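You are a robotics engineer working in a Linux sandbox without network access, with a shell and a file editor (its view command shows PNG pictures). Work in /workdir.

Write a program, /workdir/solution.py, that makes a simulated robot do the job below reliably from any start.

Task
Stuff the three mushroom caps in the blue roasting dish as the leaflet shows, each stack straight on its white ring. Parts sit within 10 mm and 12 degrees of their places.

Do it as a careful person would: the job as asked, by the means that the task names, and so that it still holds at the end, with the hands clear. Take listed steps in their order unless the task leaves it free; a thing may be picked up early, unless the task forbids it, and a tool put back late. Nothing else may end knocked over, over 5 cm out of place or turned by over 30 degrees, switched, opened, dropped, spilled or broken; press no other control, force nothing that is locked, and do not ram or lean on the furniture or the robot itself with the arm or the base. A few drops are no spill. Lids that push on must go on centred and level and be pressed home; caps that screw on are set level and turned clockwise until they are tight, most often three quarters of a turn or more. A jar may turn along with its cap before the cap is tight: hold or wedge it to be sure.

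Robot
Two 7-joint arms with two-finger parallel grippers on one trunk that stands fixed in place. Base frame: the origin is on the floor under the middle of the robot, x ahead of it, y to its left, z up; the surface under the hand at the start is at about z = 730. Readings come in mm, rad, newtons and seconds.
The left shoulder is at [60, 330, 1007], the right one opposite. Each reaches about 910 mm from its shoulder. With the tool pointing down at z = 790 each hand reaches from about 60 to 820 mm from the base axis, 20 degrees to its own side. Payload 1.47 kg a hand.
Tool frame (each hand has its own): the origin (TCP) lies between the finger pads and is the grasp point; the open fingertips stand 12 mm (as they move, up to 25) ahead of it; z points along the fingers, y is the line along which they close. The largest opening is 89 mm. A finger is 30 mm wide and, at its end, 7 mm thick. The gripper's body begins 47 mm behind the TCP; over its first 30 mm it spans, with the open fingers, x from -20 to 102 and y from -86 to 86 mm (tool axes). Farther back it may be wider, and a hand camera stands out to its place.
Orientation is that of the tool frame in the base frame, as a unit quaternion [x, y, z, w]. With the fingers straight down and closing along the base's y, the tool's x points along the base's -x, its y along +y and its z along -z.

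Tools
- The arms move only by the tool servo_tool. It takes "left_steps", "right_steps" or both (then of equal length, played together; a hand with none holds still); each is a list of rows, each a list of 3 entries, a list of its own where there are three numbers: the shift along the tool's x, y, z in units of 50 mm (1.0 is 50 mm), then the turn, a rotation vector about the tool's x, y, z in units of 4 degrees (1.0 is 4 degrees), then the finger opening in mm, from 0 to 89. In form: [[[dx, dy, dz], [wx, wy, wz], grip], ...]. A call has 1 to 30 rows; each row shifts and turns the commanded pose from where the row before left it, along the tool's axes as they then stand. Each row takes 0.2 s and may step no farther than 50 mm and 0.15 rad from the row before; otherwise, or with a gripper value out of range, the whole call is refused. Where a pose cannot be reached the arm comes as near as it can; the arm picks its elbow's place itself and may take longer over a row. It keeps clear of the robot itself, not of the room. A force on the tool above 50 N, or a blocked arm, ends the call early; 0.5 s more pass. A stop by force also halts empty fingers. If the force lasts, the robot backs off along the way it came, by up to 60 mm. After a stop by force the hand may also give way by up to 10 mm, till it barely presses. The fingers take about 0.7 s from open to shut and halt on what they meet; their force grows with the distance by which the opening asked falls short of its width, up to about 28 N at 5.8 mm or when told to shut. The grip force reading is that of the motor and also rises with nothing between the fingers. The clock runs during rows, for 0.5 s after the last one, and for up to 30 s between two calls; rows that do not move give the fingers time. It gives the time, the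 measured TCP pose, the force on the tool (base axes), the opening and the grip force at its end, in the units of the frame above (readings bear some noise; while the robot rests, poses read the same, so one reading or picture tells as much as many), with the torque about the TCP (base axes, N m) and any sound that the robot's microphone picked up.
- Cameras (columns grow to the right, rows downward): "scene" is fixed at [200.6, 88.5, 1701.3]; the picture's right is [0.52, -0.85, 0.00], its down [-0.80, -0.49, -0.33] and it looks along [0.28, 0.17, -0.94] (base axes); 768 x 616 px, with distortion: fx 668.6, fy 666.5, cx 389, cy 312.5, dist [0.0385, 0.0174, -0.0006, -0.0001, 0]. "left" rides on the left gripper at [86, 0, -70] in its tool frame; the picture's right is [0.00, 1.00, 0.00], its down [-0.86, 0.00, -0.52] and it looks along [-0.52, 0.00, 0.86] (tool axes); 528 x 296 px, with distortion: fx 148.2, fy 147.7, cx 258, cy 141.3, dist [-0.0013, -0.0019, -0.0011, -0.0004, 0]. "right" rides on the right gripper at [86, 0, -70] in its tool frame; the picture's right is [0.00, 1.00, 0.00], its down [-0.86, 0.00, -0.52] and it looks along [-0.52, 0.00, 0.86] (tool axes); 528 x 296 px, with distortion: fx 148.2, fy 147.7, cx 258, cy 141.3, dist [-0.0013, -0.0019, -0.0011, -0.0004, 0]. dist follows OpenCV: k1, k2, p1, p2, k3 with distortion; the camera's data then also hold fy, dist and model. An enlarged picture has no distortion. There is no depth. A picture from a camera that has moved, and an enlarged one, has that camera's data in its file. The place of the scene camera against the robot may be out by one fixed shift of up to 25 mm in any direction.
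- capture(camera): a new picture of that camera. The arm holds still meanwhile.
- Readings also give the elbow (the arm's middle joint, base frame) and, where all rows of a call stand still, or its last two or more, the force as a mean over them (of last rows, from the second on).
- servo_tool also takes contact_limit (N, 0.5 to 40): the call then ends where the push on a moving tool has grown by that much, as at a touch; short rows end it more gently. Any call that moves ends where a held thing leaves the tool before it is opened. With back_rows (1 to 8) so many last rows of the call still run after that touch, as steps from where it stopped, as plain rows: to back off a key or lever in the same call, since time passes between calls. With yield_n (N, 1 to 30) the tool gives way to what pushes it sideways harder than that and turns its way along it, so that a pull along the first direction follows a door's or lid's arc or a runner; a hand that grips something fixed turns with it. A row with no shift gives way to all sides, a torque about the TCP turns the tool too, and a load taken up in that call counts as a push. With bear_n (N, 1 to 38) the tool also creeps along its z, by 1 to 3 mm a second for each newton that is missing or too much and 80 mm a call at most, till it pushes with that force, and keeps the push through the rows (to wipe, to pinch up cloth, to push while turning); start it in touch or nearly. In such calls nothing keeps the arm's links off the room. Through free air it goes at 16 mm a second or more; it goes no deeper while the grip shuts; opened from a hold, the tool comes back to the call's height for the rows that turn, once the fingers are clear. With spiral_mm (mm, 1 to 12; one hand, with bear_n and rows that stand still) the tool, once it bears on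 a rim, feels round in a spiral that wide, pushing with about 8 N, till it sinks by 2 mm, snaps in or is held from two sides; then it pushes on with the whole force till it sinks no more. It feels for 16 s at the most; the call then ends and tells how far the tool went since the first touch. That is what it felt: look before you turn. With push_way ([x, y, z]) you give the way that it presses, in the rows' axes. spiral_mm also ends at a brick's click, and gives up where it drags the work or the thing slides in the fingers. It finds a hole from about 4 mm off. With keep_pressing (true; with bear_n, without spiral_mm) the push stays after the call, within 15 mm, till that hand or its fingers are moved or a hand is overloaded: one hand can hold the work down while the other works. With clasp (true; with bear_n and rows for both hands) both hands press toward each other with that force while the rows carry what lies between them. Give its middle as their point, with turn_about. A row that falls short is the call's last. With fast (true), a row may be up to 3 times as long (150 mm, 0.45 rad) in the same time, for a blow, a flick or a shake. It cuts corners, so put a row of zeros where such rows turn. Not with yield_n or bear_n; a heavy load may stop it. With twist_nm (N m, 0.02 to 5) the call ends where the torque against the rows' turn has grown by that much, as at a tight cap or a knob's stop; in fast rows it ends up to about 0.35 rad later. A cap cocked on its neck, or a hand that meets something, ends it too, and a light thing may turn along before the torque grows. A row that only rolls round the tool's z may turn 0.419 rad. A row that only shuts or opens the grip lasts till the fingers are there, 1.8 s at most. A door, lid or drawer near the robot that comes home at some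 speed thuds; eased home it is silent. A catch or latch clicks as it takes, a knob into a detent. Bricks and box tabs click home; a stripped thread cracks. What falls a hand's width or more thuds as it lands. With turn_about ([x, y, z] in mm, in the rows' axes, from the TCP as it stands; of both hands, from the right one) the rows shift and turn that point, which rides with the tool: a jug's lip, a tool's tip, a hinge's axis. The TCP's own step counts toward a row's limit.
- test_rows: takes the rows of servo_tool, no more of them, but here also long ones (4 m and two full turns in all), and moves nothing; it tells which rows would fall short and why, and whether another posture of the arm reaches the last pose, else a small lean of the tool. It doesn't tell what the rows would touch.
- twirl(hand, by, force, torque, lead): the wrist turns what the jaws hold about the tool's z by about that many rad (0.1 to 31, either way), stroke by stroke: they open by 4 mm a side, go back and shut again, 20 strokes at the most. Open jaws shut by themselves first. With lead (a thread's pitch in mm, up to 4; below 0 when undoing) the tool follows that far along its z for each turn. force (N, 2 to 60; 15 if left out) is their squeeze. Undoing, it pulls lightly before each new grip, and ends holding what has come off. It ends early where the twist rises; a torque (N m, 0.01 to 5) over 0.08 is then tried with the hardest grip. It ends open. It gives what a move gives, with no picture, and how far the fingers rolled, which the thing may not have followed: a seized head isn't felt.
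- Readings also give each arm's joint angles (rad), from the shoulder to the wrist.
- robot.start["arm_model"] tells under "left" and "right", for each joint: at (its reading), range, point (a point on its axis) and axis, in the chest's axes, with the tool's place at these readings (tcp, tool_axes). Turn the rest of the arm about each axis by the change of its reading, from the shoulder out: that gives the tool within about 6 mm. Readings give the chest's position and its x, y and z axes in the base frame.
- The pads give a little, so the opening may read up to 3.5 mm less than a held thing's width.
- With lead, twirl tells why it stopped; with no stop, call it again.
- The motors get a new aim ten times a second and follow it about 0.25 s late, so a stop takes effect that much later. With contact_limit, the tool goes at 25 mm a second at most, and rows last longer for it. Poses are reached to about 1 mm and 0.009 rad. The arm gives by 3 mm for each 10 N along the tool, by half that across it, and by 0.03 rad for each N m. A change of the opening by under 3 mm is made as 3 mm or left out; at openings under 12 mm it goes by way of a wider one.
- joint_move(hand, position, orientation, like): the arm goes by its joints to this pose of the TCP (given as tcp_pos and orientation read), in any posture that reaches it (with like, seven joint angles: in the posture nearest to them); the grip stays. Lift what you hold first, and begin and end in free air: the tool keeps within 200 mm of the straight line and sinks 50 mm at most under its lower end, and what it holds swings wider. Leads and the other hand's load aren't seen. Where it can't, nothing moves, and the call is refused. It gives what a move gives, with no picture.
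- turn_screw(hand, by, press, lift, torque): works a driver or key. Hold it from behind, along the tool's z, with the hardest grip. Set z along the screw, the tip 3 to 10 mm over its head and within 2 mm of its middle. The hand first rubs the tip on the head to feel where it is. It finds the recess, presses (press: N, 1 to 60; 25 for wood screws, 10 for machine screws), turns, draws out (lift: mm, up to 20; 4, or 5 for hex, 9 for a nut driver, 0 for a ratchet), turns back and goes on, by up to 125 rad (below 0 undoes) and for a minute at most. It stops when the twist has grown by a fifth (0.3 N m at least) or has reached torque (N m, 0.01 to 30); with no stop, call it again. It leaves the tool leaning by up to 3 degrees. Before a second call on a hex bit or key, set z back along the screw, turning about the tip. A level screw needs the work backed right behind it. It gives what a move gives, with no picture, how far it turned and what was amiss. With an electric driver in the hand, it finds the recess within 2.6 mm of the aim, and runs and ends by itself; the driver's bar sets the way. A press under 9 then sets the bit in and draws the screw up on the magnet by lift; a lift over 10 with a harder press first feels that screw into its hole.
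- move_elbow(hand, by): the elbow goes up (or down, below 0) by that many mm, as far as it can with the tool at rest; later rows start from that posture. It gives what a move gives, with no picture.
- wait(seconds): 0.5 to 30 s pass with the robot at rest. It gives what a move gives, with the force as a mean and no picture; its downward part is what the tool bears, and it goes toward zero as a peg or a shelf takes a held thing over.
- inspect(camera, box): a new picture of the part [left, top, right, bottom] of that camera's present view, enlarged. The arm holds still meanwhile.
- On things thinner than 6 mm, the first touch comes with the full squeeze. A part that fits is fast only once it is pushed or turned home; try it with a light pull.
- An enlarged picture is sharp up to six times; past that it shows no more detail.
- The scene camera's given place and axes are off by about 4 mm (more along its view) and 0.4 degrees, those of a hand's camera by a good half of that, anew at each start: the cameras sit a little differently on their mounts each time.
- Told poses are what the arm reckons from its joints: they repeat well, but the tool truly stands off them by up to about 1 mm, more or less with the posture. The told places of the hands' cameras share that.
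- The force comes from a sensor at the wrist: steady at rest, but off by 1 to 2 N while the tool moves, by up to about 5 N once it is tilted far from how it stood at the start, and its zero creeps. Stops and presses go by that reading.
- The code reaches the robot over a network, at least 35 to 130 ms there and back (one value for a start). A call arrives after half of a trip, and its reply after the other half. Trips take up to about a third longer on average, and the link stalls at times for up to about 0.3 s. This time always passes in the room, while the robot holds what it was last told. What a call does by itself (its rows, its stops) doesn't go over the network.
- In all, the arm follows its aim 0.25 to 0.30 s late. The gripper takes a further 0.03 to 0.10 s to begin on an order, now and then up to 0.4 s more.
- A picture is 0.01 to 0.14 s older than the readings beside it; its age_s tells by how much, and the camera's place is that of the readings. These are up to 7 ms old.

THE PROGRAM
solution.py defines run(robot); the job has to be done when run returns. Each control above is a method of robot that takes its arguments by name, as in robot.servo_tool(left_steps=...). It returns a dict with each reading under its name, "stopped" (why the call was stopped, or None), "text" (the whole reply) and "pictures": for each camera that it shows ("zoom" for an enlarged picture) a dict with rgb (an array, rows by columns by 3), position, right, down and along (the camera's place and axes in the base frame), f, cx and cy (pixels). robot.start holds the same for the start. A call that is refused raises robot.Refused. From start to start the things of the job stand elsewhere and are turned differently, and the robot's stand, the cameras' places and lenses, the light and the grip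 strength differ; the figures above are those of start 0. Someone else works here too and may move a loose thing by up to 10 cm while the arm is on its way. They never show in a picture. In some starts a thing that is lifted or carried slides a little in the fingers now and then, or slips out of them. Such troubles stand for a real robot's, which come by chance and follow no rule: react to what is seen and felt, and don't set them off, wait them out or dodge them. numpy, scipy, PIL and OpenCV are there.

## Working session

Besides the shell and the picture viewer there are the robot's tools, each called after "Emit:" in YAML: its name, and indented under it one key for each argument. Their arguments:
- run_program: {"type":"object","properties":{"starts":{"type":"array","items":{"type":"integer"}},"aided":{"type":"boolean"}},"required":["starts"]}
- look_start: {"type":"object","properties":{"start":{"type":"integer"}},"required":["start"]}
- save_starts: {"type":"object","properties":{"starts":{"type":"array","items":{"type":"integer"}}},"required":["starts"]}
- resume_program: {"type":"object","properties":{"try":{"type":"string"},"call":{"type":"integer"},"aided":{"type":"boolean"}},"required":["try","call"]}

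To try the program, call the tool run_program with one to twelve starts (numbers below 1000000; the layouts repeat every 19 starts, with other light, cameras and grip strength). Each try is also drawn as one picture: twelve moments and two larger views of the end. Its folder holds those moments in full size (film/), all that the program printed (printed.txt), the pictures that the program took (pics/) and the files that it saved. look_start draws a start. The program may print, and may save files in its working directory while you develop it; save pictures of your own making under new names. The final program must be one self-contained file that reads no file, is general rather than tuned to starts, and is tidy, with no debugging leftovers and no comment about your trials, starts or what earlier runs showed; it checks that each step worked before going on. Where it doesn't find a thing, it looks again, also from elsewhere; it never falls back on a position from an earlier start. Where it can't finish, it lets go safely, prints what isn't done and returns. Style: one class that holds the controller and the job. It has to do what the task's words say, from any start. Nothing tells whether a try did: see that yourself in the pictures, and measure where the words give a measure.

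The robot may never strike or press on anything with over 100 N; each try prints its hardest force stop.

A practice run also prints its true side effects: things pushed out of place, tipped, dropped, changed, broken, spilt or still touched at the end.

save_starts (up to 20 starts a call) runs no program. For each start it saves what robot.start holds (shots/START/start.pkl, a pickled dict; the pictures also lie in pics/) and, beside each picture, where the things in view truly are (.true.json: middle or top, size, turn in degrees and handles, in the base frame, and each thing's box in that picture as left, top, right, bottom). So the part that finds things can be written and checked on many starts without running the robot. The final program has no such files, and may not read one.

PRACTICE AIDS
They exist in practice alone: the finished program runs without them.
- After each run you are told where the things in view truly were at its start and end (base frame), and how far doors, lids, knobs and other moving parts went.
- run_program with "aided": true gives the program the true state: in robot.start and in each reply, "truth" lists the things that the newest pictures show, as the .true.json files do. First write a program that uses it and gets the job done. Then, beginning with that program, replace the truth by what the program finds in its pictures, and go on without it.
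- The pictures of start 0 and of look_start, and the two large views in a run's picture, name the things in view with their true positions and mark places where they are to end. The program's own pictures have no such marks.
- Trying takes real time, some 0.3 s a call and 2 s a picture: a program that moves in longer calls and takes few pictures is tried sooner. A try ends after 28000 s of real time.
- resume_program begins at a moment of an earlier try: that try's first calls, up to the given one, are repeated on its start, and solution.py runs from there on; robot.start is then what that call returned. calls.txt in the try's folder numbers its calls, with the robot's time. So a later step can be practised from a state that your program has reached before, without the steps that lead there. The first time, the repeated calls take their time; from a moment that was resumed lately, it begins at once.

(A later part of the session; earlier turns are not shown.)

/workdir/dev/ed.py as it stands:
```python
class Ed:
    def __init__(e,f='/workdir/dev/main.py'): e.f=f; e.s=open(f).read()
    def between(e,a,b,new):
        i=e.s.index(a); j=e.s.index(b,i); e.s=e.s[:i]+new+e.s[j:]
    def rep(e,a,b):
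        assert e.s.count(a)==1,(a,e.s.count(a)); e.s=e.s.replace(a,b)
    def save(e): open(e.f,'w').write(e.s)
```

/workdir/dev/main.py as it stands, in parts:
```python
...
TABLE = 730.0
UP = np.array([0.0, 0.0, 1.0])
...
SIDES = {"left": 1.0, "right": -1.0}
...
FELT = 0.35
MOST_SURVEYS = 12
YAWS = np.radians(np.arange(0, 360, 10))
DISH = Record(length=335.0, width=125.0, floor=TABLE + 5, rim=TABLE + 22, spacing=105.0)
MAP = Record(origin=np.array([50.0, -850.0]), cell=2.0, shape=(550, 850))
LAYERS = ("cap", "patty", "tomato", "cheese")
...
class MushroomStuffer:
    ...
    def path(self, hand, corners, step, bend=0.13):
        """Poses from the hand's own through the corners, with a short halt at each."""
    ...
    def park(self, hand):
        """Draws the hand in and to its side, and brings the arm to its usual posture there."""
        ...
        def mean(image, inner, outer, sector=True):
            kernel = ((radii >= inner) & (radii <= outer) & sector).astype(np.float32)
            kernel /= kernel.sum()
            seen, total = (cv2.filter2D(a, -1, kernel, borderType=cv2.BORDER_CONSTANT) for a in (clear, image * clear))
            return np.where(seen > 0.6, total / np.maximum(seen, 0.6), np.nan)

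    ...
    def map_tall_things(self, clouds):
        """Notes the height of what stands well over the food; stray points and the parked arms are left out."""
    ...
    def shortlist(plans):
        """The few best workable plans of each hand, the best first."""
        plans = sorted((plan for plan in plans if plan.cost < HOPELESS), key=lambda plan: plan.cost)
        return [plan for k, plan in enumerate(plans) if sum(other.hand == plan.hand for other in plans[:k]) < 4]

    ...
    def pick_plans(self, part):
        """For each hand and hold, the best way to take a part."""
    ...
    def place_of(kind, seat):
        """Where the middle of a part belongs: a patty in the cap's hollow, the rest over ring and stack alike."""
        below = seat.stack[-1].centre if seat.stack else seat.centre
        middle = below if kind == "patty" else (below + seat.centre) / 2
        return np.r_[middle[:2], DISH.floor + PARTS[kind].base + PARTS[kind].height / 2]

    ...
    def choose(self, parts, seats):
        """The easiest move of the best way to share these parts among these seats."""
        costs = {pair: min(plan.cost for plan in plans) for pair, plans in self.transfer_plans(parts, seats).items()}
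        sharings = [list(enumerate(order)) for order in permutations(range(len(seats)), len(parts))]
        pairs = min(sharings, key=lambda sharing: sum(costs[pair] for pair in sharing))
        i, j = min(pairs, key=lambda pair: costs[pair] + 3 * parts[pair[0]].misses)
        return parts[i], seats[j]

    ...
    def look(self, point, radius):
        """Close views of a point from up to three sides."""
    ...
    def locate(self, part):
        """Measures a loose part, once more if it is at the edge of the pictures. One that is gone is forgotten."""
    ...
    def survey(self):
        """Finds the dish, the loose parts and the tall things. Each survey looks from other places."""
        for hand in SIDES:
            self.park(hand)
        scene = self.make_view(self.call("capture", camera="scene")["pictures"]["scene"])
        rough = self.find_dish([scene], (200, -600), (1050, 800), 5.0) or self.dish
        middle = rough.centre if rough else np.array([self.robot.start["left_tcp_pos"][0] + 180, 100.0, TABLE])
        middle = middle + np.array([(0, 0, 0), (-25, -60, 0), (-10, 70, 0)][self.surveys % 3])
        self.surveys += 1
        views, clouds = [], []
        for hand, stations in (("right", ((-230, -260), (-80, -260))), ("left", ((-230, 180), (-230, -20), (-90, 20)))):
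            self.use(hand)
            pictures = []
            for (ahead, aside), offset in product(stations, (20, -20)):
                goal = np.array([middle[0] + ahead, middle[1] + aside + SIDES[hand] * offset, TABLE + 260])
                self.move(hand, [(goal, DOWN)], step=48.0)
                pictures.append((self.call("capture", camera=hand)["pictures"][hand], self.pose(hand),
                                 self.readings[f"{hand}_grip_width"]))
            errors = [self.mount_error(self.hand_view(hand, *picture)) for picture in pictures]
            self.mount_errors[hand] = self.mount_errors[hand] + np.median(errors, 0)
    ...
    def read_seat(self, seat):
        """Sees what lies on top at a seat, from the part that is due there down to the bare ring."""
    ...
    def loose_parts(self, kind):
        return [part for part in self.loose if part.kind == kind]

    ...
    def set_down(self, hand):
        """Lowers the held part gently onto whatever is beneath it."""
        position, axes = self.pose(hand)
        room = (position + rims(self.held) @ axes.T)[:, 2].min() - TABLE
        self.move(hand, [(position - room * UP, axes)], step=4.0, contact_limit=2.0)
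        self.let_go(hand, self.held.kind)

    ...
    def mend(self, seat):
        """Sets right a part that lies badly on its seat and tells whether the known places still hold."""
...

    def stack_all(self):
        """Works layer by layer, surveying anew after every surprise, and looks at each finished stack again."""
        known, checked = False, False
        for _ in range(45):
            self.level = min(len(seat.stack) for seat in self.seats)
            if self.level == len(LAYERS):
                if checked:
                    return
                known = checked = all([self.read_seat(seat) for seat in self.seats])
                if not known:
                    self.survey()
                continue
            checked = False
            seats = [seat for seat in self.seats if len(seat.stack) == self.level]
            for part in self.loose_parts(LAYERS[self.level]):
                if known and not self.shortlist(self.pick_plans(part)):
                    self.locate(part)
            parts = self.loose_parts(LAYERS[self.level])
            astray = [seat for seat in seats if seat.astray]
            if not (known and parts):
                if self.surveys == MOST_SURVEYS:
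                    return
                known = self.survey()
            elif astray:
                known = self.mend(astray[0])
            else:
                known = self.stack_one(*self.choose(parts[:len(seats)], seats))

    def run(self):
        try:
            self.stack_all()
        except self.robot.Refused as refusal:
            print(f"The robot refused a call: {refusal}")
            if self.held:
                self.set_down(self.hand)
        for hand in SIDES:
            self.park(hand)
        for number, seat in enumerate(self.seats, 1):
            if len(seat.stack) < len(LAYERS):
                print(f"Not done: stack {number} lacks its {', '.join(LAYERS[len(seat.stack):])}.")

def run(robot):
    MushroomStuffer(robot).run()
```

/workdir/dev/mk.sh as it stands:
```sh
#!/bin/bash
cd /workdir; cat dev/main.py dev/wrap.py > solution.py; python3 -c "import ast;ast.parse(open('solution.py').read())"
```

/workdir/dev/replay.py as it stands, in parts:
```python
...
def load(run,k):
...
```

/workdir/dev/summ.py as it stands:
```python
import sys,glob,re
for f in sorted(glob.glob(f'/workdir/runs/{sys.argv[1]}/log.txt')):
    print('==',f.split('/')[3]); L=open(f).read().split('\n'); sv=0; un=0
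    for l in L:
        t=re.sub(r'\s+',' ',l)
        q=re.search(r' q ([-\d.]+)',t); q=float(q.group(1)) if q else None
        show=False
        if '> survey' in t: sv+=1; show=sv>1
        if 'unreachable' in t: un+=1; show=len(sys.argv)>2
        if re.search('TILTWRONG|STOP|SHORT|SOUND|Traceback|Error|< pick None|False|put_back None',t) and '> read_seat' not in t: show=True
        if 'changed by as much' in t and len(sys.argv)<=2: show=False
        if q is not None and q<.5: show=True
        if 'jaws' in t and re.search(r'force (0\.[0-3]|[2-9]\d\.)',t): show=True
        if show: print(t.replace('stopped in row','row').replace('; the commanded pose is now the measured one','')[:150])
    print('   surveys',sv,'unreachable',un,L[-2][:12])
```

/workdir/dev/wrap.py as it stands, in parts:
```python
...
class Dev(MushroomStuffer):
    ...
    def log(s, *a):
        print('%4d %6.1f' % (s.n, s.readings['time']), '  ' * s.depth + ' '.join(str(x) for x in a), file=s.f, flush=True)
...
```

```bash
cd /workdir/dev; python summ.py '028_*' | cut -c1-260; grep -n "survey\|stack_one\|< pick\|jaws\|STOP\|SOUND\|unreach\|SHORT" ../runs/028_start220/log.txt | cut -c1-220 | sed -n 1,70p
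```

```text
== 028_start204
 278 292.7 STOP right row 6 (right hand): the held thing left the tool [696.9 63.1 809. ]
   surveys 1 unreachable 0  697  748.6 
== 028_start220
 232 261.3 STOP right row 4 (right hand): the held thing left the tool [ 618.5 -220.3 822.1]
 233 261.3 fit check_hold patty 1 q 0.25 [ 623.9 -218.3 802. ] tilt 3 from guess [ 4.9 2.1 -1.7] err [-25.1 4.7 55. ] tt 0 
 237 266.0 jaws 55 55.0 force 0.10
 237 266.0 < deliver False cpu 0.2 
 237 266.0 < stack_one False cpu 3.0 
 237 266.0 > survey 
 279 322.5 fit read_seat patty 3 q 0.32 [720.9 -59. 768.7] tilt 8 from guess [ 26. -13.4 10.2] err [-105.1 112. 29.7] tt 0 
 279 322.5 fit read_seat patty 3 q 0.32 [717.4 -56.7 777.2] tilt 18 from guess [-3.5 2.3 8.5] err [-108.6 114.3 38.2] tt 0 
 292 341.9 fit read_seat patty 3 q 0.29 [701. 36.3 762.3] tilt 24 from guess [ 10.9 -19.6 3.8] err [-125. 207.3 23.3] tt 0 
 292 341.9 fit read_seat patty 3 q 0.33 [711.4 47.1 774.8] tilt 33 from guess [10.4 10.9 12.5] err [-114.6 218.1 35.8] tt 0 
 301 349.0 fit read_seat patty 3 q 0.30 [772.7 78.1 744.6] tilt 29 from guess [ 89.9 -86.6 -13.9] err [-53.3 249.1 5.6] tt 0 
 301 349.0 fit read_seat patty 3 q 0.45 [772. 89. 755.4] tilt 31 from guess [-0.7 10.9 10.8] err [-54. 260. 16.4] tt 0 
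   surveys 2 unreachable 0  779  910.1 
1:   0    0.0 > survey 
14:  68   86.9 < survey True cpu 8.9 [('tomato', [415.0, -15.0, 746.0], 1.0), ('tomato', [385.0, 79.0, 746.0], 1.0), ('cheese', [493.0, -213.0, 747.0], 0.94), ('cheese', [379.0, -91.0, 747.0], 0.94), ('tomato', [471.0, 2
15:  68   86.9 > stack_one cap [535.  175.  741.7] -> [681.7 162.7 737.5]
19:  88  107.6     jaws 9 11.3 force 9.15
21:  90  109.9   < pick ('left', 'cost 0.5', array([  0. , -43.5,  28.6]), array([-0., -0., -1.]), 'yaw 200') cpu 0.3 
25:  98  118.9     STOP left stopped in row 8 (left hand): the force on the tool changed by as much as was asked; the commanded pose now li [689.6 123.9 779.5]
30: 112  129.5 < stack_one True cpu 2.8 
31: 112  129.5 > stack_one cap [517.   33.  741.7] -> [687.1  56.2 737.3]
35: 132  150.2     jaws 9 11.3 force 7.20
37: 134  152.3   < pick ('left', 'cost 1.9', array([  0. , -43.5,  28.6]), array([-0., -0., -1.]), 'yaw 240') cpu 0.3 
41: 142  163.3     STOP left stopped in row 8 (left hand): the force on the tool changed by as much as was asked; the commanded pose now li [668.3  20.7 779.7]
46: 156  174.7 < stack_one True cpu 2.8 
47: 156  174.7 > stack_one cap [515.  -91.  741.7] -> [693.2 -47.5 736. ]
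51: 180  204.3     jaws 9 11.7 force 9.20
53: 182  206.6   < pick ('right', 'cost 5.8', array([  0. , -43.5,  28.6]), array([-0., -0., -1.]), 'yaw -80') cpu 0.4 
57: 190  215.6     jaws 9 11.7 force 9.03
62: 208  234.6 < stack_one True cpu 3.1 
63: 208  234.6 > stack_one patty [ 683.  -217.   745.7] -> [693.2 -47.5 736. ]
67: 228  256.9     jaws 55 55.8 force 1.67
69: 230  259.4   < pick ('right', 'cost 1.7', array([-0.,  0., 18.]), array([ 0.,  0., -1.]), 'yaw -160') cpu 0.6 
71: 232  261.3     STOP right stopped in row 4 (right hand): the held thing left the tool; the commanded pose is now the measured one [ 618.5 -220.3  822.1]
73: 237  266.0     jaws 55 55.0 force 0.10
75: 237  266.0 < stack_one False cpu 3.0 
76: 237  266.0 > survey 
92: 301  349.0 < survey True cpu 10.8 [('tomato', [415.0, -17.0, 746.0], 1.0), ('tomato', [385.0, 79.0, 746.0], 1.0), ('cheese', [493.0, -213.0, 747.0], 0.96), ('cheese', [379.0, -91.0, 747.0], 0.93), ('tomato', [471.0, 
93: 301  349.0 > stack_one patty [ 645.  -223.   745.7] -> [693.1 -47.4 736.7]
97: 325  383.6     jaws 55 55.8 force 1.32
99: 327  385.9   < pick ('right', 'cost 1.9', array([-0.,  0., 18.]), array([ 0.,  0., -1.]), 'yaw -50') cpu 0.6 
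107: 351  409.5 < stack_one True cpu 3.7 
108: 351  409.5 > stack_one patty [ 809.  -173.   745.7] -> [687.3  56.1 737.2]
114: 380  441.3     jaws 55 55.8 force 1.23
116: 382  443.4   < pick ('right', 'cost 7.4', array([-8.5,  0. , 18. ]), array([ 0.5,  0. , -0.9]), 'yaw -180') cpu 0.6 
124: 409  478.4 < stack_one True cpu 6.2 
125: 409  478.4 > stack_one patty [ 593.  -191.   745.7] -> [682.2 162.9 737.7]
129: 437  522.6     jaws 55 55.8 force 1.60
131: 439  524.7   < pick ('left', 'cost 8.2', array([-8.5,  0. , 18. ]), array([ 0.3,  0. , -0.9]), 'yaw 120') cpu 0.7 
139: 461  546.6 < stack_one True cpu 4.0 
140: 461  546.6 > stack_one tomato [471.  289.  745.7] -> [682.2 162.9 737.7]
145: 481  570.4     jaws 48 48.4 force 1.35
147: 483  572.5   < pick ('left', 'cost 0.3', array([-0. ,  0. , 19.2]), array([ 0.,  0., -1.]), 'yaw 200') cpu 0.6 
155: 505  596.9 < stack_one True cpu 3.9 
156: 505  596.9 > stack_one tomato [385.   79.  745.7] -> [687.3  56.1 737.2]
160: 525  617.6     jaws 48 48.8 force 1.15
162: 527  619.7   < pick ('left', 'cost 1.1', array([-0. ,  0. , 19.2]), array([ 0.,  0., -1.]), 'yaw 140') cpu 0.6 
170: 549  639.6 < stack_one True cpu 3.6 
171: 549  639.6 > stack_one tomato [415.  -17.  745.7] -> [693.1 -47.4 736.7]
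175: 573  671.8     jaws 48 48.4 force 1.35
177: 575  673.9   < pick ('right', 'cost 2.4', array([-0. ,  0. , 19.2]), array([ 0.,  0., -1.]), 'yaw -90') cpu 0.6 
185: 597  695.4 < stack_one True cpu 3.6 
186: 597  695.4 > stack_one cheese [ 493.  -213.   746.7] -> [693.1 -47.4 736.7]
190: 617  719.4     jaws 37 39.4 force 4.77
192: 619  721.7   < pick ('right', 'cost 1.8', array([-0. ,  0. , 19.5]), array([ 0.,  0., -1.]), 'yaw -160') cpu 0.5 
200: 641  742.5 < stack_one True cpu 3.3 
201: 641  742.5 > stack_one cheese [379.  -91.  746.7] -> [682.2 162.9 737.7]
205: 665  775.4     jaws 37 39.4 force 4.90
207: 667  777.7   < pick ('left', 'cost 2.3', array([-0. ,  0. , 19.5]), array([ 0.,  0., -1.]), 'yaw 90') cpu 0.6 
215: 689  798.8 < stack_one True cpu 3.3 
216: 689  798.8 > stack_one cheese [ 431.  -259.   746.7] -> [687.3  56.1 737.2]
221: 713  830.0     jaws 37 38.6 force 4.47
223: 715  832.0   < pick ('right', 'cost 4.5', array([-4.4,  0. , 20.9]), array([ 0.2,  0. , -1. ]), 'yaw -90') cpu 0.5 
231: 740  862.9 < stack_one True cpu 3.3 
```

```bash
cd /workdir/dev; cat exp_resume.py | cut -c1-200; echo ------; cut -c1-200 exp_flip.py | head -40; sed -n 325,332p ../runs/027_start220/calls.txt | cut -c1-160; sed -n 355,360p ../runs/027_start220/calls.txt | cut -c1-160; grep -n "capture\|joint_move" ../runs/027_start220/calls.txt | sed -n 1,60p | cut -c1-100 | tail -30
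```

```text
def run(robot):
    spy = Spy(robot); spy.start = dict(robot.start); P = {}
    for h in SIDES: r = robot.capture(camera=h); P[h] = r['pictures'][h]; spy.start.update(r)
    spy.start['pictures'] = P
    s = Dev(spy); spy.job = s; s.hand = 'left'
    seat = s.seats[0]; seat.centre = np.array([630.3, 107.1, 737]); seat.stack = [Record(kind='cap', centre=np.array([631., 108, 750]), normal=UP), Record(kind='patty', centre=np.array([627., 98, 758]
    s.dish = Record(centre=np.array([638, 213, 752.]), along=unit(np.array([.05, 1, 0])), front=unit(np.array([-1, .05, 0])))
    t = s.true('tomato', np.array([326, 220, 745.]))
    part = Record(kind='tomato', centre=np.array([326, 220.5, 745.5]), normal=unit(np.array([-np.sin(.35), 0, np.cos(.35)])), shunned=[], misses=0)
    for plan in sorted(s.transfer_plans([part], [seat])[0, 0], key=lambda p: p.cost)[:9]:
        p, R = plan.pose; hover = p + HOVER * part.normal, R
        if plan.hand == 'left':
            print(plan.hand, round(plan.cost, 1), plan.hold.normal, np.degrees(s.heading('left', R)[0]).round(), s.reachable('left', [hover, plan.pose, hover]), s.reachable('left', [hover, plan.pose, 
        else: print(plan.hand, plan.cost)
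------


def run(robot):
    spy = Spy(robot); spy.start = dict(robot.start); P = {}
    for h in SIDES: r = robot.capture(camera=h); P[h] = r['pictures'][h]; spy.start.update(r)
    spy.start['pictures'] = P; spy.start['arm_model'] = {'left': {'at': [1.32837, -0.54978, -1.065, 2.25689, -0.50841, 1.21841, -2.61817], 'range': [[-3.05433, 3.05433], [-2.02458, 2.05949], [-3.05433
    s = Dev(spy); spy.job = s; s.hand = 'right'; s.opening['right'] = 61
    s.use('right')
    s.g.flush(); print(open('moves.txt').read())
325 372.2 s inspect
326 372.4 s test_rows
327 373.8 s servo_tool
328 373.9 s inspect
329 374.8 s test_rows
330 378.0 s servo_tool
331 381.3 s servo_tool
332 383.1 s joint_move
355 410.5 s capture
356 412.2 s servo_tool
357 412.3 s capture
358 418.5 s test_rows
359 421.1 s servo_tool
360 424.6 s servo_tool
345:345 400.2 s joint_move
347:347 403.6 s capture
349:349 404.6 s capture
351:351 406.4 s capture
353:353 408.1 s capture
355:355 410.5 s capture
357:357 412.3 s capture
361:361 425.6 s joint_move
374:374 446.9 s joint_move
375:375 447.0 s capture
377:377 450.7 s capture
379:379 451.7 s capture
381:381 453.3 s capture
383:383 455.1 s capture
387:387 464.1 s joint_move
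389:389 467.4 s capture
391:391 468.5 s capture
393:393 470.9 s capture
395:395 472.0 s capture
397:397 474.4 s capture
399:399 476.2 s capture
403:403 489.0 s joint_move
416:416 509.9 s joint_move
417:417 510.0 s capture
419:419 514.0 s capture
421:421 515.7 s capture
423:423 518.2 s capture
425:425 519.2 s capture
429:429 527.4 s joint_move
431:431 530.9 s capture
```

```bash
cd /workdir/dev; python - <<'E'
L=open('exp_flip.py').read().split('\n')
head='\n'.join(L[:5])
open('exp_far.py','w').write(head+'''
    s = Dev(spy); spy.job = s; s.hand = 'right'; s.level = 1
    for seat, c, n in zip(s.seats, ([693, -47, 737.], [687.3, 56.1, 737], [680.7, 161.7, 737]), (2, 2, 1)):
        seat.centre = np.array(c)
        for kind in LAYERS[:n]: seat.stack.append(Record(kind=kind, centre=s.place_of(kind, seat), normal=UP))
    one = s.stack_one
    def stack_one(part, seat):
        if part.kind == 'tomato': raise KeyboardInterrupt
        return one(part, seat)
    s.stack_one = stack_one
    try: s.run()
    except KeyboardInterrupt: s.park(s.hand)
    except Exception: s.log(traceback.format_exc())
''')
E
grep -n "> stack_one" ../runs/027_start220/log.txt | head -7 | cut -c1-140; cat main.py wrap.py exp_far.py > ../solution.py
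```

```text
15:  68   86.7 > stack_one cap [519.   31.  741.7] -> [680.7 161.7 737.6]
31: 112  132.9 > stack_one cap [535.  175.  741.7] -> [687.3  56.1 737.3]
47: 156  178.2 > stack_one cap [515.  -91.  741.7] -> [693.3 -47.6 735.9]
64: 208  238.2 > stack_one patty [ 683.  -217.   745.7] -> [693.3 -47.6 735.9]
79: 254  286.9 > stack_one patty [ 811.  -171.   745.7] -> [687.3  56.1 737.3]
86: 267  298.7 > stack_one patty [ 597.  -193.   745.7] -> [687.3  56.1 737.3]
101: 315  355.4 > stack_one patty [ 827.1 -170.3  738.6] -> [680.7 161.7 737.6]
```

Emit:
resume_program:
  try: "027_start220"
  call: 328
  aided: true

```text
start 220: the program crashed; ended at 374 s after 2 calls; force stops 0; side effects: none; picture: runs/029_start220/film.png
truly, at the start (base frame, mm): roasting dish middle [686.0, 57.0, 741.0], turned -87.0 degrees; mushroom cap middle [541.0, 177.0, 745.0], turned 84.0 degrees; lamb patty middle [687.0, -217.0, 747.0], turned -180.0 degrees; tomato slice middle [477.0, 297.0, 736.0], turned 105.0 degrees; goat cheese round middle [381.0, -94.0, 748.0], turned 30.0 degrees; mushroom cap middle [524.0, 35.0, 745.0], turned 136.0 degrees; lamb patty middle [600.0, -193.0, 747.0], turned 160.0 degrees; tomato slice middle [388.0, 80.0, 746.0], turned 14.0 degrees; goat cheese round middle [495.0, -215.0, 746.0], turned 129.0 degrees; mushroom cap middle [520.0, -89.0, 745.0], turned -170.0 degrees; lamb patty middle [826.0, -171.0, 739.0], turned -49.0 degrees; tomato slice middle [417.0, -16.0, 746.0], turned 140.0 degrees; goat cheese round middle [433.0, -266.0, 746.0], turned -7.0 degrees; shaker lid middle [527.0, -432.0, 766.0], turned 90.0 degrees; patty board middle [600.0, -193.0, 734.0], turned -90.0 degrees; spout cap middle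 [442.0, -440.0, 748.0], turned 90.0 degrees
truly, at the end (base frame, mm): roasting dish middle [686.0, 57.0, 741.0], turned -87.0 degrees; mushroom cap middle [689.0, 58.0, 751.0], turned 32.0 degrees; lamb patty middle [693.0, -50.0, 758.0], turned 160.0 degrees; tomato slice middle [477.0, 297.0, 736.0], turned 105.0 degrees; mushroom cap middle [681.0, 165.0, 750.0], turned -156.0 degrees; lamb patty middle [689.0, 57.0, 759.0], turned 160.0 degrees; tomato slice middle [388.0, 80.0, 746.0], turned 14.0 degrees; mushroom cap middle [693.0, -49.0, 750.0], turned 141.0 degrees; lamb patty middle [918.0, -185.0, 739.0], turned -44.0 degrees; tomato slice middle [417.0, -16.0, 746.0], turned 140.0 degrees; patty board middle [600.0, -193.0, 734.0], turned -90.0 degrees; stuffed portobello leaflet middle [911.0, 113.0, 863.0], turned -85.0 degrees; topping board middle [417.0, -35.0, 735.0], turned -90.0 degrees; shaker lid middle [527.0, -432.0, 766.0], turned 90.0 degrees; lamb skewer middle [708.0, 338.0, 829.0], turned 137.0 degrees; lamb skewer middle [644.0, 337.0, 829.0], turned 90.0 degrees
Traceback (most recent call last):
  File "solution.py", line 1162, in run
    s = Dev(spy); spy.job = s; s.hand = 'right'; s.level = 1
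  File "solution.py", line 1086, in __init__
    super().__init__(robot)
    ~~~~~~~~~~~~~~~~^^^^^^^
  File "solution.py", line 96, in __init__
    self.mounts = {hand: self.told_mount(hand) for hand in SIDES}
                         ~~~~~~~~~~~~~~~^^^^^^
  File "solution.py", line 242, in told_mount
    mount = self.make_view(self.robot.start["pictures"][hand])
                           ~~~~~~~~~~~~~~~~~~~~~~~~~~~~^^^^^^
KeyError: 'left'
```

```bash
cd /workdir/dev; python - <<'E'
L=open('exp_flip.py').read().split('\n'); F=open('exp_far.py').read().split('\n')
k=[i for i,l in enumerate(L) if "spy.start['pictures'] = P" in l][0]
j=[i for i,l in enumerate(F) if 's = Dev(spy)' in l][0]
open('exp_far.py','w').write('\n'.join(L[:k+1]+F[j:]))
E
cut -c1-130 exp_far.py; cat main.py wrap.py exp_far.py > ../solution.py
```

```text
def run(robot):
    spy = Spy(robot); spy.start = dict(robot.start); P = {}
    for h in SIDES: r = robot.capture(camera=h); P[h] = r['pictures'][h]; spy.start.update(r)
    spy.start['pictures'] = P; spy.start['arm_model'] = {'left': {'at': [1.32837, -0.54978, -1.065, 2.25689, -0.50841, 1.21841, -2
    s = Dev(spy); spy.job = s; s.hand = 'right'; s.level = 1
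    for seat, c, n in zip(s.seats, ([693, -47, 737.], [687.3, 56.1, 737], [680.7, 161.7, 737]), (2, 2, 1)):
        seat.centre = np.array(c)
        for kind in LAYERS[:n]: seat.stack.append(Record(kind=kind, centre=s.place_of(kind, seat), normal=UP))
    one = s.stack_one
    def stack_one(part, seat):
        if part.kind == 'tomato': raise KeyboardInterrupt
        return one(part, seat)
    s.stack_one = stack_one
    try: s.run()
    except KeyboardInterrupt: s.park(s.hand)
    except Exception: s.log(traceback.format_exc())
```

Emit:
resume_program:
  try: "027_start220"
  call: 328
  aided: true

```text
start 220: the program ran to its end; ended at 554 s after 132 calls; force stops 0; side effects: none; picture: runs/030_start220/film.png
truly, at the start (base frame, mm): roasting dish middle [686.0, 57.0, 741.0], turned -87.0 degrees; mushroom cap middle [541.0, 177.0, 745.0], turned 84.0 degrees; lamb patty middle [687.0, -217.0, 747.0], turned -180.0 degrees; tomato slice middle [477.0, 297.0, 736.0], turned 105.0 degrees; goat cheese round middle [381.0, -94.0, 748.0], turned 30.0 degrees; mushroom cap middle [524.0, 35.0, 745.0], turned 136.0 degrees; lamb patty middle [600.0, -193.0, 747.0], turned 160.0 degrees; tomato slice middle [388.0, 80.0, 746.0], turned 14.0 degrees; goat cheese round middle [495.0, -215.0, 746.0], turned 129.0 degrees; mushroom cap middle [520.0, -89.0, 745.0], turned -170.0 degrees; lamb patty middle [826.0, -171.0, 739.0], turned -49.0 degrees; tomato slice middle [417.0, -16.0, 746.0], turned 140.0 degrees; goat cheese round middle [433.0, -266.0, 746.0], turned -7.0 degrees; shaker lid middle [527.0, -432.0, 766.0], turned 90.0 degrees; patty board middle [600.0, -193.0, 734.0], turned -90.0 degrees; spout cap middle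 [442.0, -440.0, 748.0], turned 90.0 degrees
truly, at the end (base frame, mm): roasting dish middle [686.0, 57.0, 741.0], turned -87.0 degrees; mushroom cap middle [689.0, 58.0, 751.0], turned 32.0 degrees; lamb patty middle [693.0, -50.0, 758.0], turned 160.0 degrees; tomato slice middle [477.0, 297.0, 736.0], turned 105.0 degrees; goat cheese round middle [381.0, -94.0, 748.0], turned 30.0 degrees; mushroom cap middle [681.0, 165.0, 750.0], turned -156.0 degrees; lamb patty middle [689.0, 57.0, 759.0], turned 160.0 degrees; tomato slice middle [388.0, 80.0, 746.0], turned 14.0 degrees; goat cheese round middle [495.0, -215.0, 746.0], turned 129.0 degrees; mushroom cap middle [693.0, -49.0, 750.0], turned 141.0 degrees; lamb patty middle [681.0, 165.0, 758.0], turned 16.0 degrees; tomato slice middle [417.0, -16.0, 746.0], turned 140.0 degrees; goat cheese round middle [433.0, -266.0, 746.0], turned -7.0 degrees; mixing wheel middle [442.0, -525.0, 754.0], turned 90.0 degrees; spout cap middle [442.0, -440.0, 748.0], turned 90.0 degrees; drying board middle [487.0, -480.0, 739.0], turned -90.0 degrees
```

```bash
cd /workdir/runs/030_start220; cut -c1-200 log.txt | tail -32; tail -45 moves.txt | grep -v "^test" | cut -c1-230
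```

```text
   0  373.9 > survey 
  29  412.2   > read_seat (array([684.7, -49.9, 752. ]), ['cap', 'patty'], False)
  42  433.6     fit read_seat patty 3 q 0.65 [692.6 -49.6 758.1] tilt 9 from guess [ 7.9  0.3 -0.4] err [-0.4  0.4  0.1] tt 0 
  42  433.6   < read_seat True cpu 0.5 
  42  433.6   > read_seat (array([681.,  55., 752.]), ['cap', 'patty'], False)
  55  451.4     fit read_seat patty 3 q 0.64 [688.6  56.3 759.6] tilt 8 from guess [7.6 1.3 1.1] err [-0.4 -0.7  0.6] tt 0 
  55  451.4   < read_seat True cpu 0.6 
  55  451.4   > read_seat (array([677.3, 159.9, 752. ]), ['cap'], False)
  64  457.9     fit read_seat patty 3 q 0.31 [666.1 176.2 773.8] tilt 14 from guess [-11.3  16.3  15.3] err [-22.9 119.2  14.8] tt 0 
  64  457.9     fit read_seat patty 3 q 0.31 [667.3 174.2 776.1] tilt 16 from guess [ 1.2 -2.   2.3] err [-21.7 117.2  17.1] tt 0 
  64  457.9     fit read_seat cap 3 q 0.77 [682.4 165.5 750.9] tilt 0 from guess [5.1 5.6 0.4] err [1.4 0.5 0.9] tt 0 
  64  457.9   < read_seat True cpu 1.1 
  64  457.9 < survey True cpu 9.1 [('tomato', [385.0, 79.0, 746.0], 1.0), ('tomato', [415.0, -15.0, 746.0], 1.0), ('cheese', [379.0, -91.0, 747.0], 0.95), ('cheese', [493.0, -213.0, 747.0], 0.94), ('t
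  64  457.9 > stack_one patty [ 897.  -185.   745.7] -> [682.4 165.5 752.4]
  77  478.2   fit locate patty 3 q 0.61 [ 918.8 -184.6  739.4] tilt 3 from guess [21.8  0.4 -6.2] err [0.8 0.4 0.4] tt 0 
  77  478.2   fit locate patty 3 q 0.62 [ 918.6 -184.6  739.3] tilt 2 from guess [-0.1  0.  -0.1] err [0.6 0.4 0.3] tt 0 
  86  486.4   fit locate patty 3 q 0.62 [ 918.4 -184.4  739.4] tilt 1 from guess [-0.3  0.   0.3] err [0.4 0.6 0.4] tt 0 
  86  486.4   > pick 
  90  494.4     fit pick patty 1 q 0.66 [ 918.  -183.9  739.2] tilt 0 from guess [-0.3  0.4 -0. ] err [0.  1.1 0.2] tt 0 
  97  504.2     jaws 55 55.8 force 0.93
  99  506.3     fit check_hold patty 1 q 0.67 [ 918.1 -184.   776.6] tilt 5 from guess [ 0.2  0.6 -3.2] err [ 0.1  1.  -3.4] tt 1 
  99  506.3   < pick ('right', 'cost 63.8', array([-8.5,  0. , 19.3]), array([ 0.8,  0. , -0.6]), 'yaw -160') cpu 0.6 
  99  506.3   > deliver 
 104  517.6     fit seat_shift cap 1 q 0.57 [679.5 166.3 750.5] tilt 0 from guess [-3.   0.8  0. ] err [-1.5  1.3  0.5] tt 0 
 105  517.6     fit check_hold patty 1 q 0.75 [572.5 161.3 786.8] tilt 4 from guess [ 1.1 -0.2 -2.5] err [-0.5  1.3 -2.2] tt 0 
 113  528.2   < deliver True cpu 0.4 
 113  528.2   > read_seat (array([682.4, 165.5, 752.4]), ['cap'], True)
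 126  544.1     fit read_seat patty 3 q 0.65 [681.5 165.1 757.8] tilt 2 from guess [-0.9 -0.4 -0.7] err [ 0.5  0.1 -0.2] tt 0 
 126  544.1   < read_seat True cpu 0.6 
 126  544.1 < stack_one True cpu 6.3 
86 486.4 inspect right 0 [ 828.2 -273.1  788.7] yaw -180 lean 40 F [-0.4, 0.7, -0.4] w 89 88.9 0.2 elb [322.0, -255.0, 1124.9] J [ 0.3  1.  -0.3  1.4  0.7  0.1 -0.4]  []
88 493.3 servo_tool right 16 [ 907.8 -188.6  799.1] yaw -160 lean 55 F [-0.2, 0.0, 0.0] w 89 88.9 0.1 elb [353.3, -283.9, 1027.9] J [ 0.1  1.3  0.2  0.8  0.7  0.1 -1. ]  []
89 494.4 servo_tool right 1 [ 907.9 -188.9  799.2] yaw -160 lean 55 F [-0.2, 0.3, -0.4] w 70 69.8 0.0 elb [353.3, -283.9, 1027.9] J [ 0.1  1.3  0.2  0.8  0.7  0.1 -1. ]  []
90 494.4 inspect right 0 [ 907.9 -188.9  799.2] yaw -160 lean 55 F [-0.2, 0.3, -0.4] w 70 69.8 0.0 elb [353.3, -283.9, 1027.9] J [ 0.1  1.3  0.2  0.8  0.7  0.1 -1. ]  []
91 495.6 servo_tool right 2 [ 908.2 -187.   778.6] yaw -160 lean 55 F [-0.2, 0.2, -0.2] w 70 69.8 0.1 elb [353.8, -282.0, 1008.1] J [ 0.1  1.4  0.2  0.8  0.7  0.1 -1. ]  []
92 498.5 servo_tool right 11 [ 908.  -187.6  757.3] yaw -160 lean 55 F [-0.2, 0.2, -0.3] w 70 69.8 0.1 elb [352.9, -281.0, 985.9] J [ 0.1  1.5  0.2  0.7  0.7  0.1 -1. ]  []
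93 499.7 servo_tool right 1 [ 908.  -187.8  757.7] yaw -160 lean 55 F [-0.6, 0.2, -0.2] w 55 55.8 1.3 elb [352.9, -281.0, 985.9] J [ 0.1  1.5  0.2  0.7  0.7  0.1 -1. ]  []
94 500.8 wait right 0 [ 908.  -187.7  757.7] yaw -160 lean 55 F [-0.5, 0.1, 0.0] w 55 55.8 0.8 elb [352.9, -281.0, 985.9] J [ 0.1  1.5  0.2  0.7  0.7  0.1 -1. ]  []
95 501.9 wait right 0 [ 908.  -187.7  757.7] yaw -160 lean 55 F [-0.4, 0.2, -0.1] w 55 55.8 0.8 elb [352.9, -281.0, 985.9] J [ 0.1  1.5  0.2  0.7  0.7  0.1 -1. ]  []
96 503.1 wait right 0 [ 908.  -187.7  757.7] yaw -160 lean 55 F [-0.4, 0.2, 0.1] w 55 55.8 1.3 elb [352.9, -281.0, 985.9] J [ 0.1  1.5  0.2  0.7  0.7  0.1 -1. ]  []
97 504.2 wait right 0 [ 908.  -187.7  757.7] yaw -160 lean 55 F [-0.3, 0.1, 0.0] w 55 55.8 0.8 elb [352.9, -281.0, 985.9] J [ 0.1  1.5  0.2  0.7  0.7  0.1 -1. ]  []
98 506.3 servo_tool right 7 [ 907.6 -188.3  797.8] yaw -160 lean 55 F [-0.3, 0.6, -1.0] w 55 55.4 1.4 elb [353.0, -284.1, 1027.2] J [ 0.1  1.3  0.2  0.8  0.7  0.1 -1. ]  []
99 506.3 inspect right 0 [ 907.6 -188.3  797.8] yaw -160 lean 55 F [-0.3, 0.6, -1.0] w 55 55.4 1.4 elb [353.0, -284.1, 1027.2] J [ 0.1  1.3  0.2  0.8  0.7  0.1 -1. ]  []
101 513.4 servo_tool right 30 [ 584.  -200.7  817.9] yaw -160 lean 0 F [-0.4, -0.4, 0.0] w 55 55.4 0.8 elb [211.9, -246.1, 1249.0] J [ 0.6  0.5 -0.4  1.9  0.3  0.8 -0.3]  []
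103 517.6 servo_tool right 16 [570.  150.7 807.3] yaw -100 lean 55 F [-1.2, -1.3, 0.6] w 55 55.4 0.8 elb [293.1, -245.0, 1172.0] J [ 0.2  0.8  0.5  1.7  1.4  0.3 -2.2]  []
104 517.6 capture right 0 [570.  150.7 807.3] yaw -100 lean 55 F [-1.2, -1.3, 0.6] w 55 55.4 0.8 elb [293.1, -245.0, 1172.0] J [ 0.2  0.8  0.5  1.7  1.4  0.3 -2.2]  []
105 517.6 inspect right 0 [570.  150.7 807.3] yaw -100 lean 55 F [-1.2, -1.3, 0.6] w 55 55.4 0.8 elb [293.1, -245.0, 1172.0] J [ 0.2  0.8  0.5  1.7  1.4  0.3 -2.2]  []
107 520.3 servo_tool right 7 [678.  155.8 808. ] yaw -100 lean 55 F [-1.5, -1.3, 0.4] w 55 55.4 0.4 elb [316.9, -216.1, 1106.2] J [ 0.4  1.1  0.3  1.2  1.   0.5 -1.8]  []
108 521.6 servo_tool right 2 [678.3 156.4 796.5] yaw -100 lean 55 F [-1.3, -1.1, 0.5] w 55 55.4 1.2 elb [319.1, -215.1, 1098.1] J [ 0.4  1.1  0.3  1.2  1.   0.5 -1.8]  []
109 523.5 servo_tool right 6 [678.6 155.6 788.1] yaw -100 lean 55 F [-1.1, -1.3, 0.6] w 55 55.4 1.0 elb [320.9, -214.9, 1092.0] J [ 0.4  1.1  0.3  1.2  1.   0.5 -1.8]  []
110 524.5 servo_tool right 1 [678.5 155.8 788.2] yaw -100 lean 55 F [-1.1, -1.3, 1.0] w 61 61.2 0.1 elb [320.9, -214.9, 1092.0] J [ 0.4  1.1  0.3  1.2  1.   0.5 -1.8]  []
111 525.6 wait right 0 [678.5 155.8 788.1] yaw -100 lean 55 F [-1.2, -1.3, 1.0] w 61 61.2 0.1 elb [320.9, -214.9, 1092.0] J [ 0.4  1.1  0.3  1.2  1.   0.5 -1.8]  []
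112 527.1 servo_tool right 4 [677.7 155.3 801.5] yaw -100 lean 55 F [-1.1, -1.4, 1.1] w 61 61.2 0.0 elb [319.0, -217.1, 1101.8] J [ 0.4  1.1  0.3  1.2  1.   0.5 -1.8]  []
113 528.2 servo_tool right 2 [679.4 155.8 831.4] yaw -100 lean 55 F [-1.2, -1.3, 1.0] w 61 61.2 0.1 elb [312.9, -219.0, 1116.9] J [ 0.4  1.   0.3  1.2  1.   0.6 -1.7]  []
115 530.7 servo_tool right 8 [400.4  -1.2 968.1] yaw -100 lean 0 F [0.0, -0.1, -0.1] w 61 61.2 0.1 elb [99.0, -291.9, 1299.9] J [ 0.8  0.  -0.1  2.   0.   1.1 -0.6]  []
116 534.2 servo_tool right 13 [ 247.7 -568.3 1021.6] yaw -90 lean 0 F [-0.3, 0.0, 0.1] w 89 88.9 0.2 elb [-148.9, -451.0, 1181.1] J [ 0.4 -1.1 -0.8  2.4 -0.7  1.7 -1.7]  []
117 535.5 joint_move right 0 [ 250.7 -569.4 1018.6] yaw -90 lean 0 F [-0.2, 0.0, 0.2] w 89 88.9 0.1 elb [-116.1, -356.0, 1244.8] J [-0.  -0.8 -0.6  2.4 -0.4  1.4 -2. ]  []
119 540.0 servo_tool left 18 [599.6 229.6 848.8] yaw 200 lean 0 F [0.2, 0.3, 0.5] w 89 88.9 0.0 elb [218.0, 299.9, 1257.1] J [ 0.2  0.4 -0.   1.9  0.   0.9  0.5]  []
120 540.0 inspect left 0 [599.6 229.6 848.8] yaw 200 lean 0 F [0.2, 0.3, 0.5] w 89 88.9 0.0 elb [218.0, 299.9, 1257.1] J [ 0.2  0.4 -0.   1.9  0.   0.9  0.5]  []
122 542.6 servo_tool left 8 [630.2 146.2 845.7] yaw 200 lean 0 F [0.1, -0.1, 0.5] w 89 88.5 0.0 elb [250.0, 270.9, 1227.9] J [ 0.3  0.6  0.   1.6 -0.   1.   0.7]  []
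123 542.6 inspect left 0 [630.2 146.2 845.7] yaw 200 lean 0 F [0.1, -0.1, 0.5] w 89 88.5 0.0 elb [250.0, 270.9, 1227.9] J [ 0.3  0.6  0.   1.6 -0.   1.   0.7]  []
125 544.1 servo_tool left 3 [660.1  61.7 845.8] yaw 200 lean 0 F [0.1, 0.4, 0.2] w 89 88.5 0.0 elb [282.9, 236.1, 1180.0] J [ 0.4  0.8  0.   1.3 -0.   1.1  0.8]  []
126 544.1 inspect left 0 [660.1  61.7 845.8] yaw 200 lean 0 F [0.1, 0.4, 0.2] w 89 88.5 0.0 elb [282.9, 236.1, 1180.0] J [ 0.4  0.8  0.   1.3 -0.   1.1  0.8]  []
128 548.8 servo_tool left 7 [400.1  62.3 969.3] yaw 200 lean 0 F [0.2, 0.1, -0.1] w 89 88.5 0.1 elb [69.2, 316.1, 1304.0] J [ 0.5 -0.1  0.1  2.2  0.   1.1  1. ]  []
129 552.5 servo_tool left 15 [ 251.5  570.5 1019.7] yaw 90 lean 0 F [-0.1, 0.1, 0.1] w 89 88.5 0.1 elb [-148.2, 478.9, 1158.9] J [ 0.5 -1.1 -0.8  2.3 -0.8  1.7 -1.7]  []
130 553.9 joint_move left 0 [ 251.1  571.1 1018. ] yaw 90 lean 0 F [0.1, 0.2, -0.1] w 89 88.5 0.1 elb [-116.1, 355.8, 1245.9] J [-0.  -0.8 -0.6  2.4 -0.4  1.4 -2. ]  []
```

View /workdir/runs/030_start220/film.png

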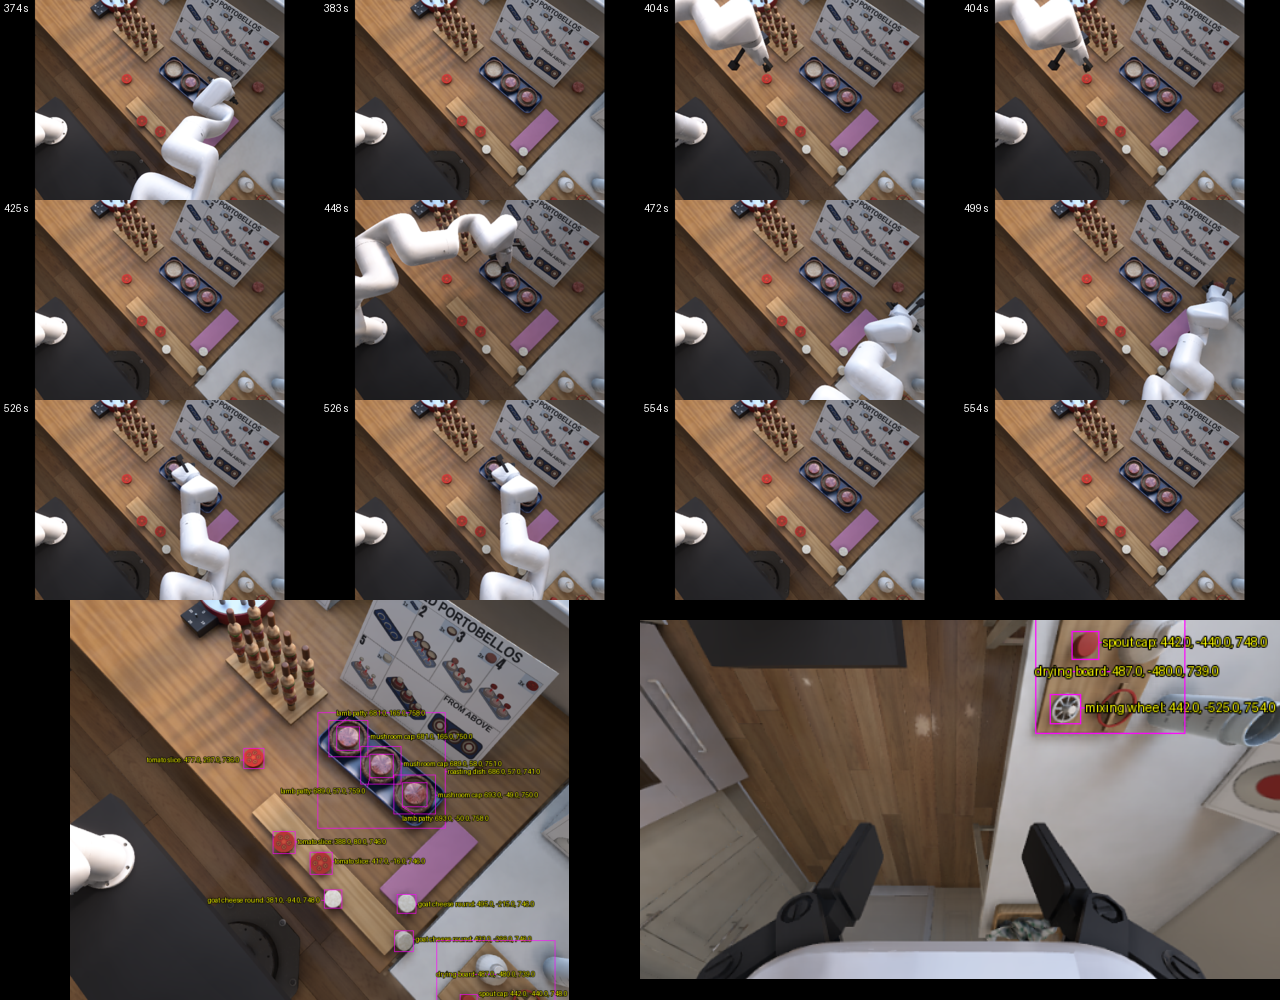

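```bash
cd /workdir/dev; cat > e2.py <<'E'
from ed import Ed
e=Ed()
e.rep('''        middle = rough.centre if rough else np.array([self.robot.start["left_tcp_pos"][0] + 180, 100.0, TABLE])
''','''        ahead_of_hands = np.mean([self.robot.start[f"{hand}_tcp_pos"] for hand in SIDES], 0) + [180, 0, 0]
        middle = rough.centre if rough else ahead_of_hands
''')
e.rep('''        for hand, stations in (("right", ((-230, -260), (-80, -260))), ("left", ((-230, 180), (-230, -20), (-90, 20)))):
''','''        for hand, stations in STATIONS.items():
''')
e.rep('''MOST_SURVEYS = 12
''','''MOST_SURVEYS = 12
STATIONS = {"right": ((-230, -260), (-80, -260)), "left": ((-230, 180), (-230, -20), (-90, 20))}
''')
e.between('    def stack_all(self):','def run(robot):','''    def stack_all(self):
        """Works layer by layer, surveying anew after every surprise. Tells whether a last look found all stacks well."""
        known, checked = False, False
        for _ in range(45):
            self.level = min(len(seat.stack) for seat in self.seats)
            if self.level == len(LAYERS):
                if checked:
                    return True
                known = checked = all([self.read_seat(seat) for seat in self.seats])
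                if not known:
                    self.survey()
                continue
            checked = False
            seats = [seat for seat in self.seats if len(seat.stack) == self.level]
            for part in self.loose_parts(LAYERS[self.level]):
                if known and not self.shortlist(self.pick_plans(part)):
                    self.locate(part)
            parts = self.loose_parts(LAYERS[self.level])
            astray = [seat for seat in seats if seat.astray]
            if not (known and parts):
                if self.surveys >= MOST_SURVEYS:
                    break
                known = self.survey()
            elif astray:
                known = self.mend(astray[0])
            else:
                known = self.stack_one(*self.choose(parts[:len(seats)], seats))
        return False

    def run(self):
        done = False
        try:
            done = self.stack_all()
        except self.robot.Refused as refusal:
            print(f"The robot refused a call: {refusal}")
            if self.held:
                self.set_down(self.hand)
        for hand in SIDES:
            self.park(hand)
        if not done:
            for number, seat in enumerate(self.seats, 1):
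                lacking = ", ".join(LAYERS[len(seat.stack):]) or "last check"
                print(f"Not done: stack {number} lacks its {lacking}.")


''')
e.rep('"""Works layer by layer, surveying anew after every surprise. Tells whether a last look found all stacks well."""','"""Works layer by layer, surveying anew after every surprise, and tells whether all is well at a last look."""')
e.save()
E
python e2.py; awk 'length>120{print FILENAME": "FNR": "length}' main.py; python - <<'E'
import ast,re
src=open('/workdir/dev/main.py').read(); t=ast.parse(src)
names=[n.name for n in ast.walk(t) if isinstance(n,ast.FunctionDef)]+[n.targets[0].id for n in t.body if isinstance(n,ast.Assign)]
print('unused',[n for n in names if len(re.findall(r'\b'+n+r'\b',src))<2])
import sys; sys.path.insert(0,'/workdir/dev')
from replay import *
j,views,clouds,F=load('027_start220',0)
j.map_tall_things([np.zeros((0,3))]*5); print('empty clouds ok', j.tall.max())
E
bash mk.sh
```

```text
unused ['__init__']
empty clouds ok 0.0
```

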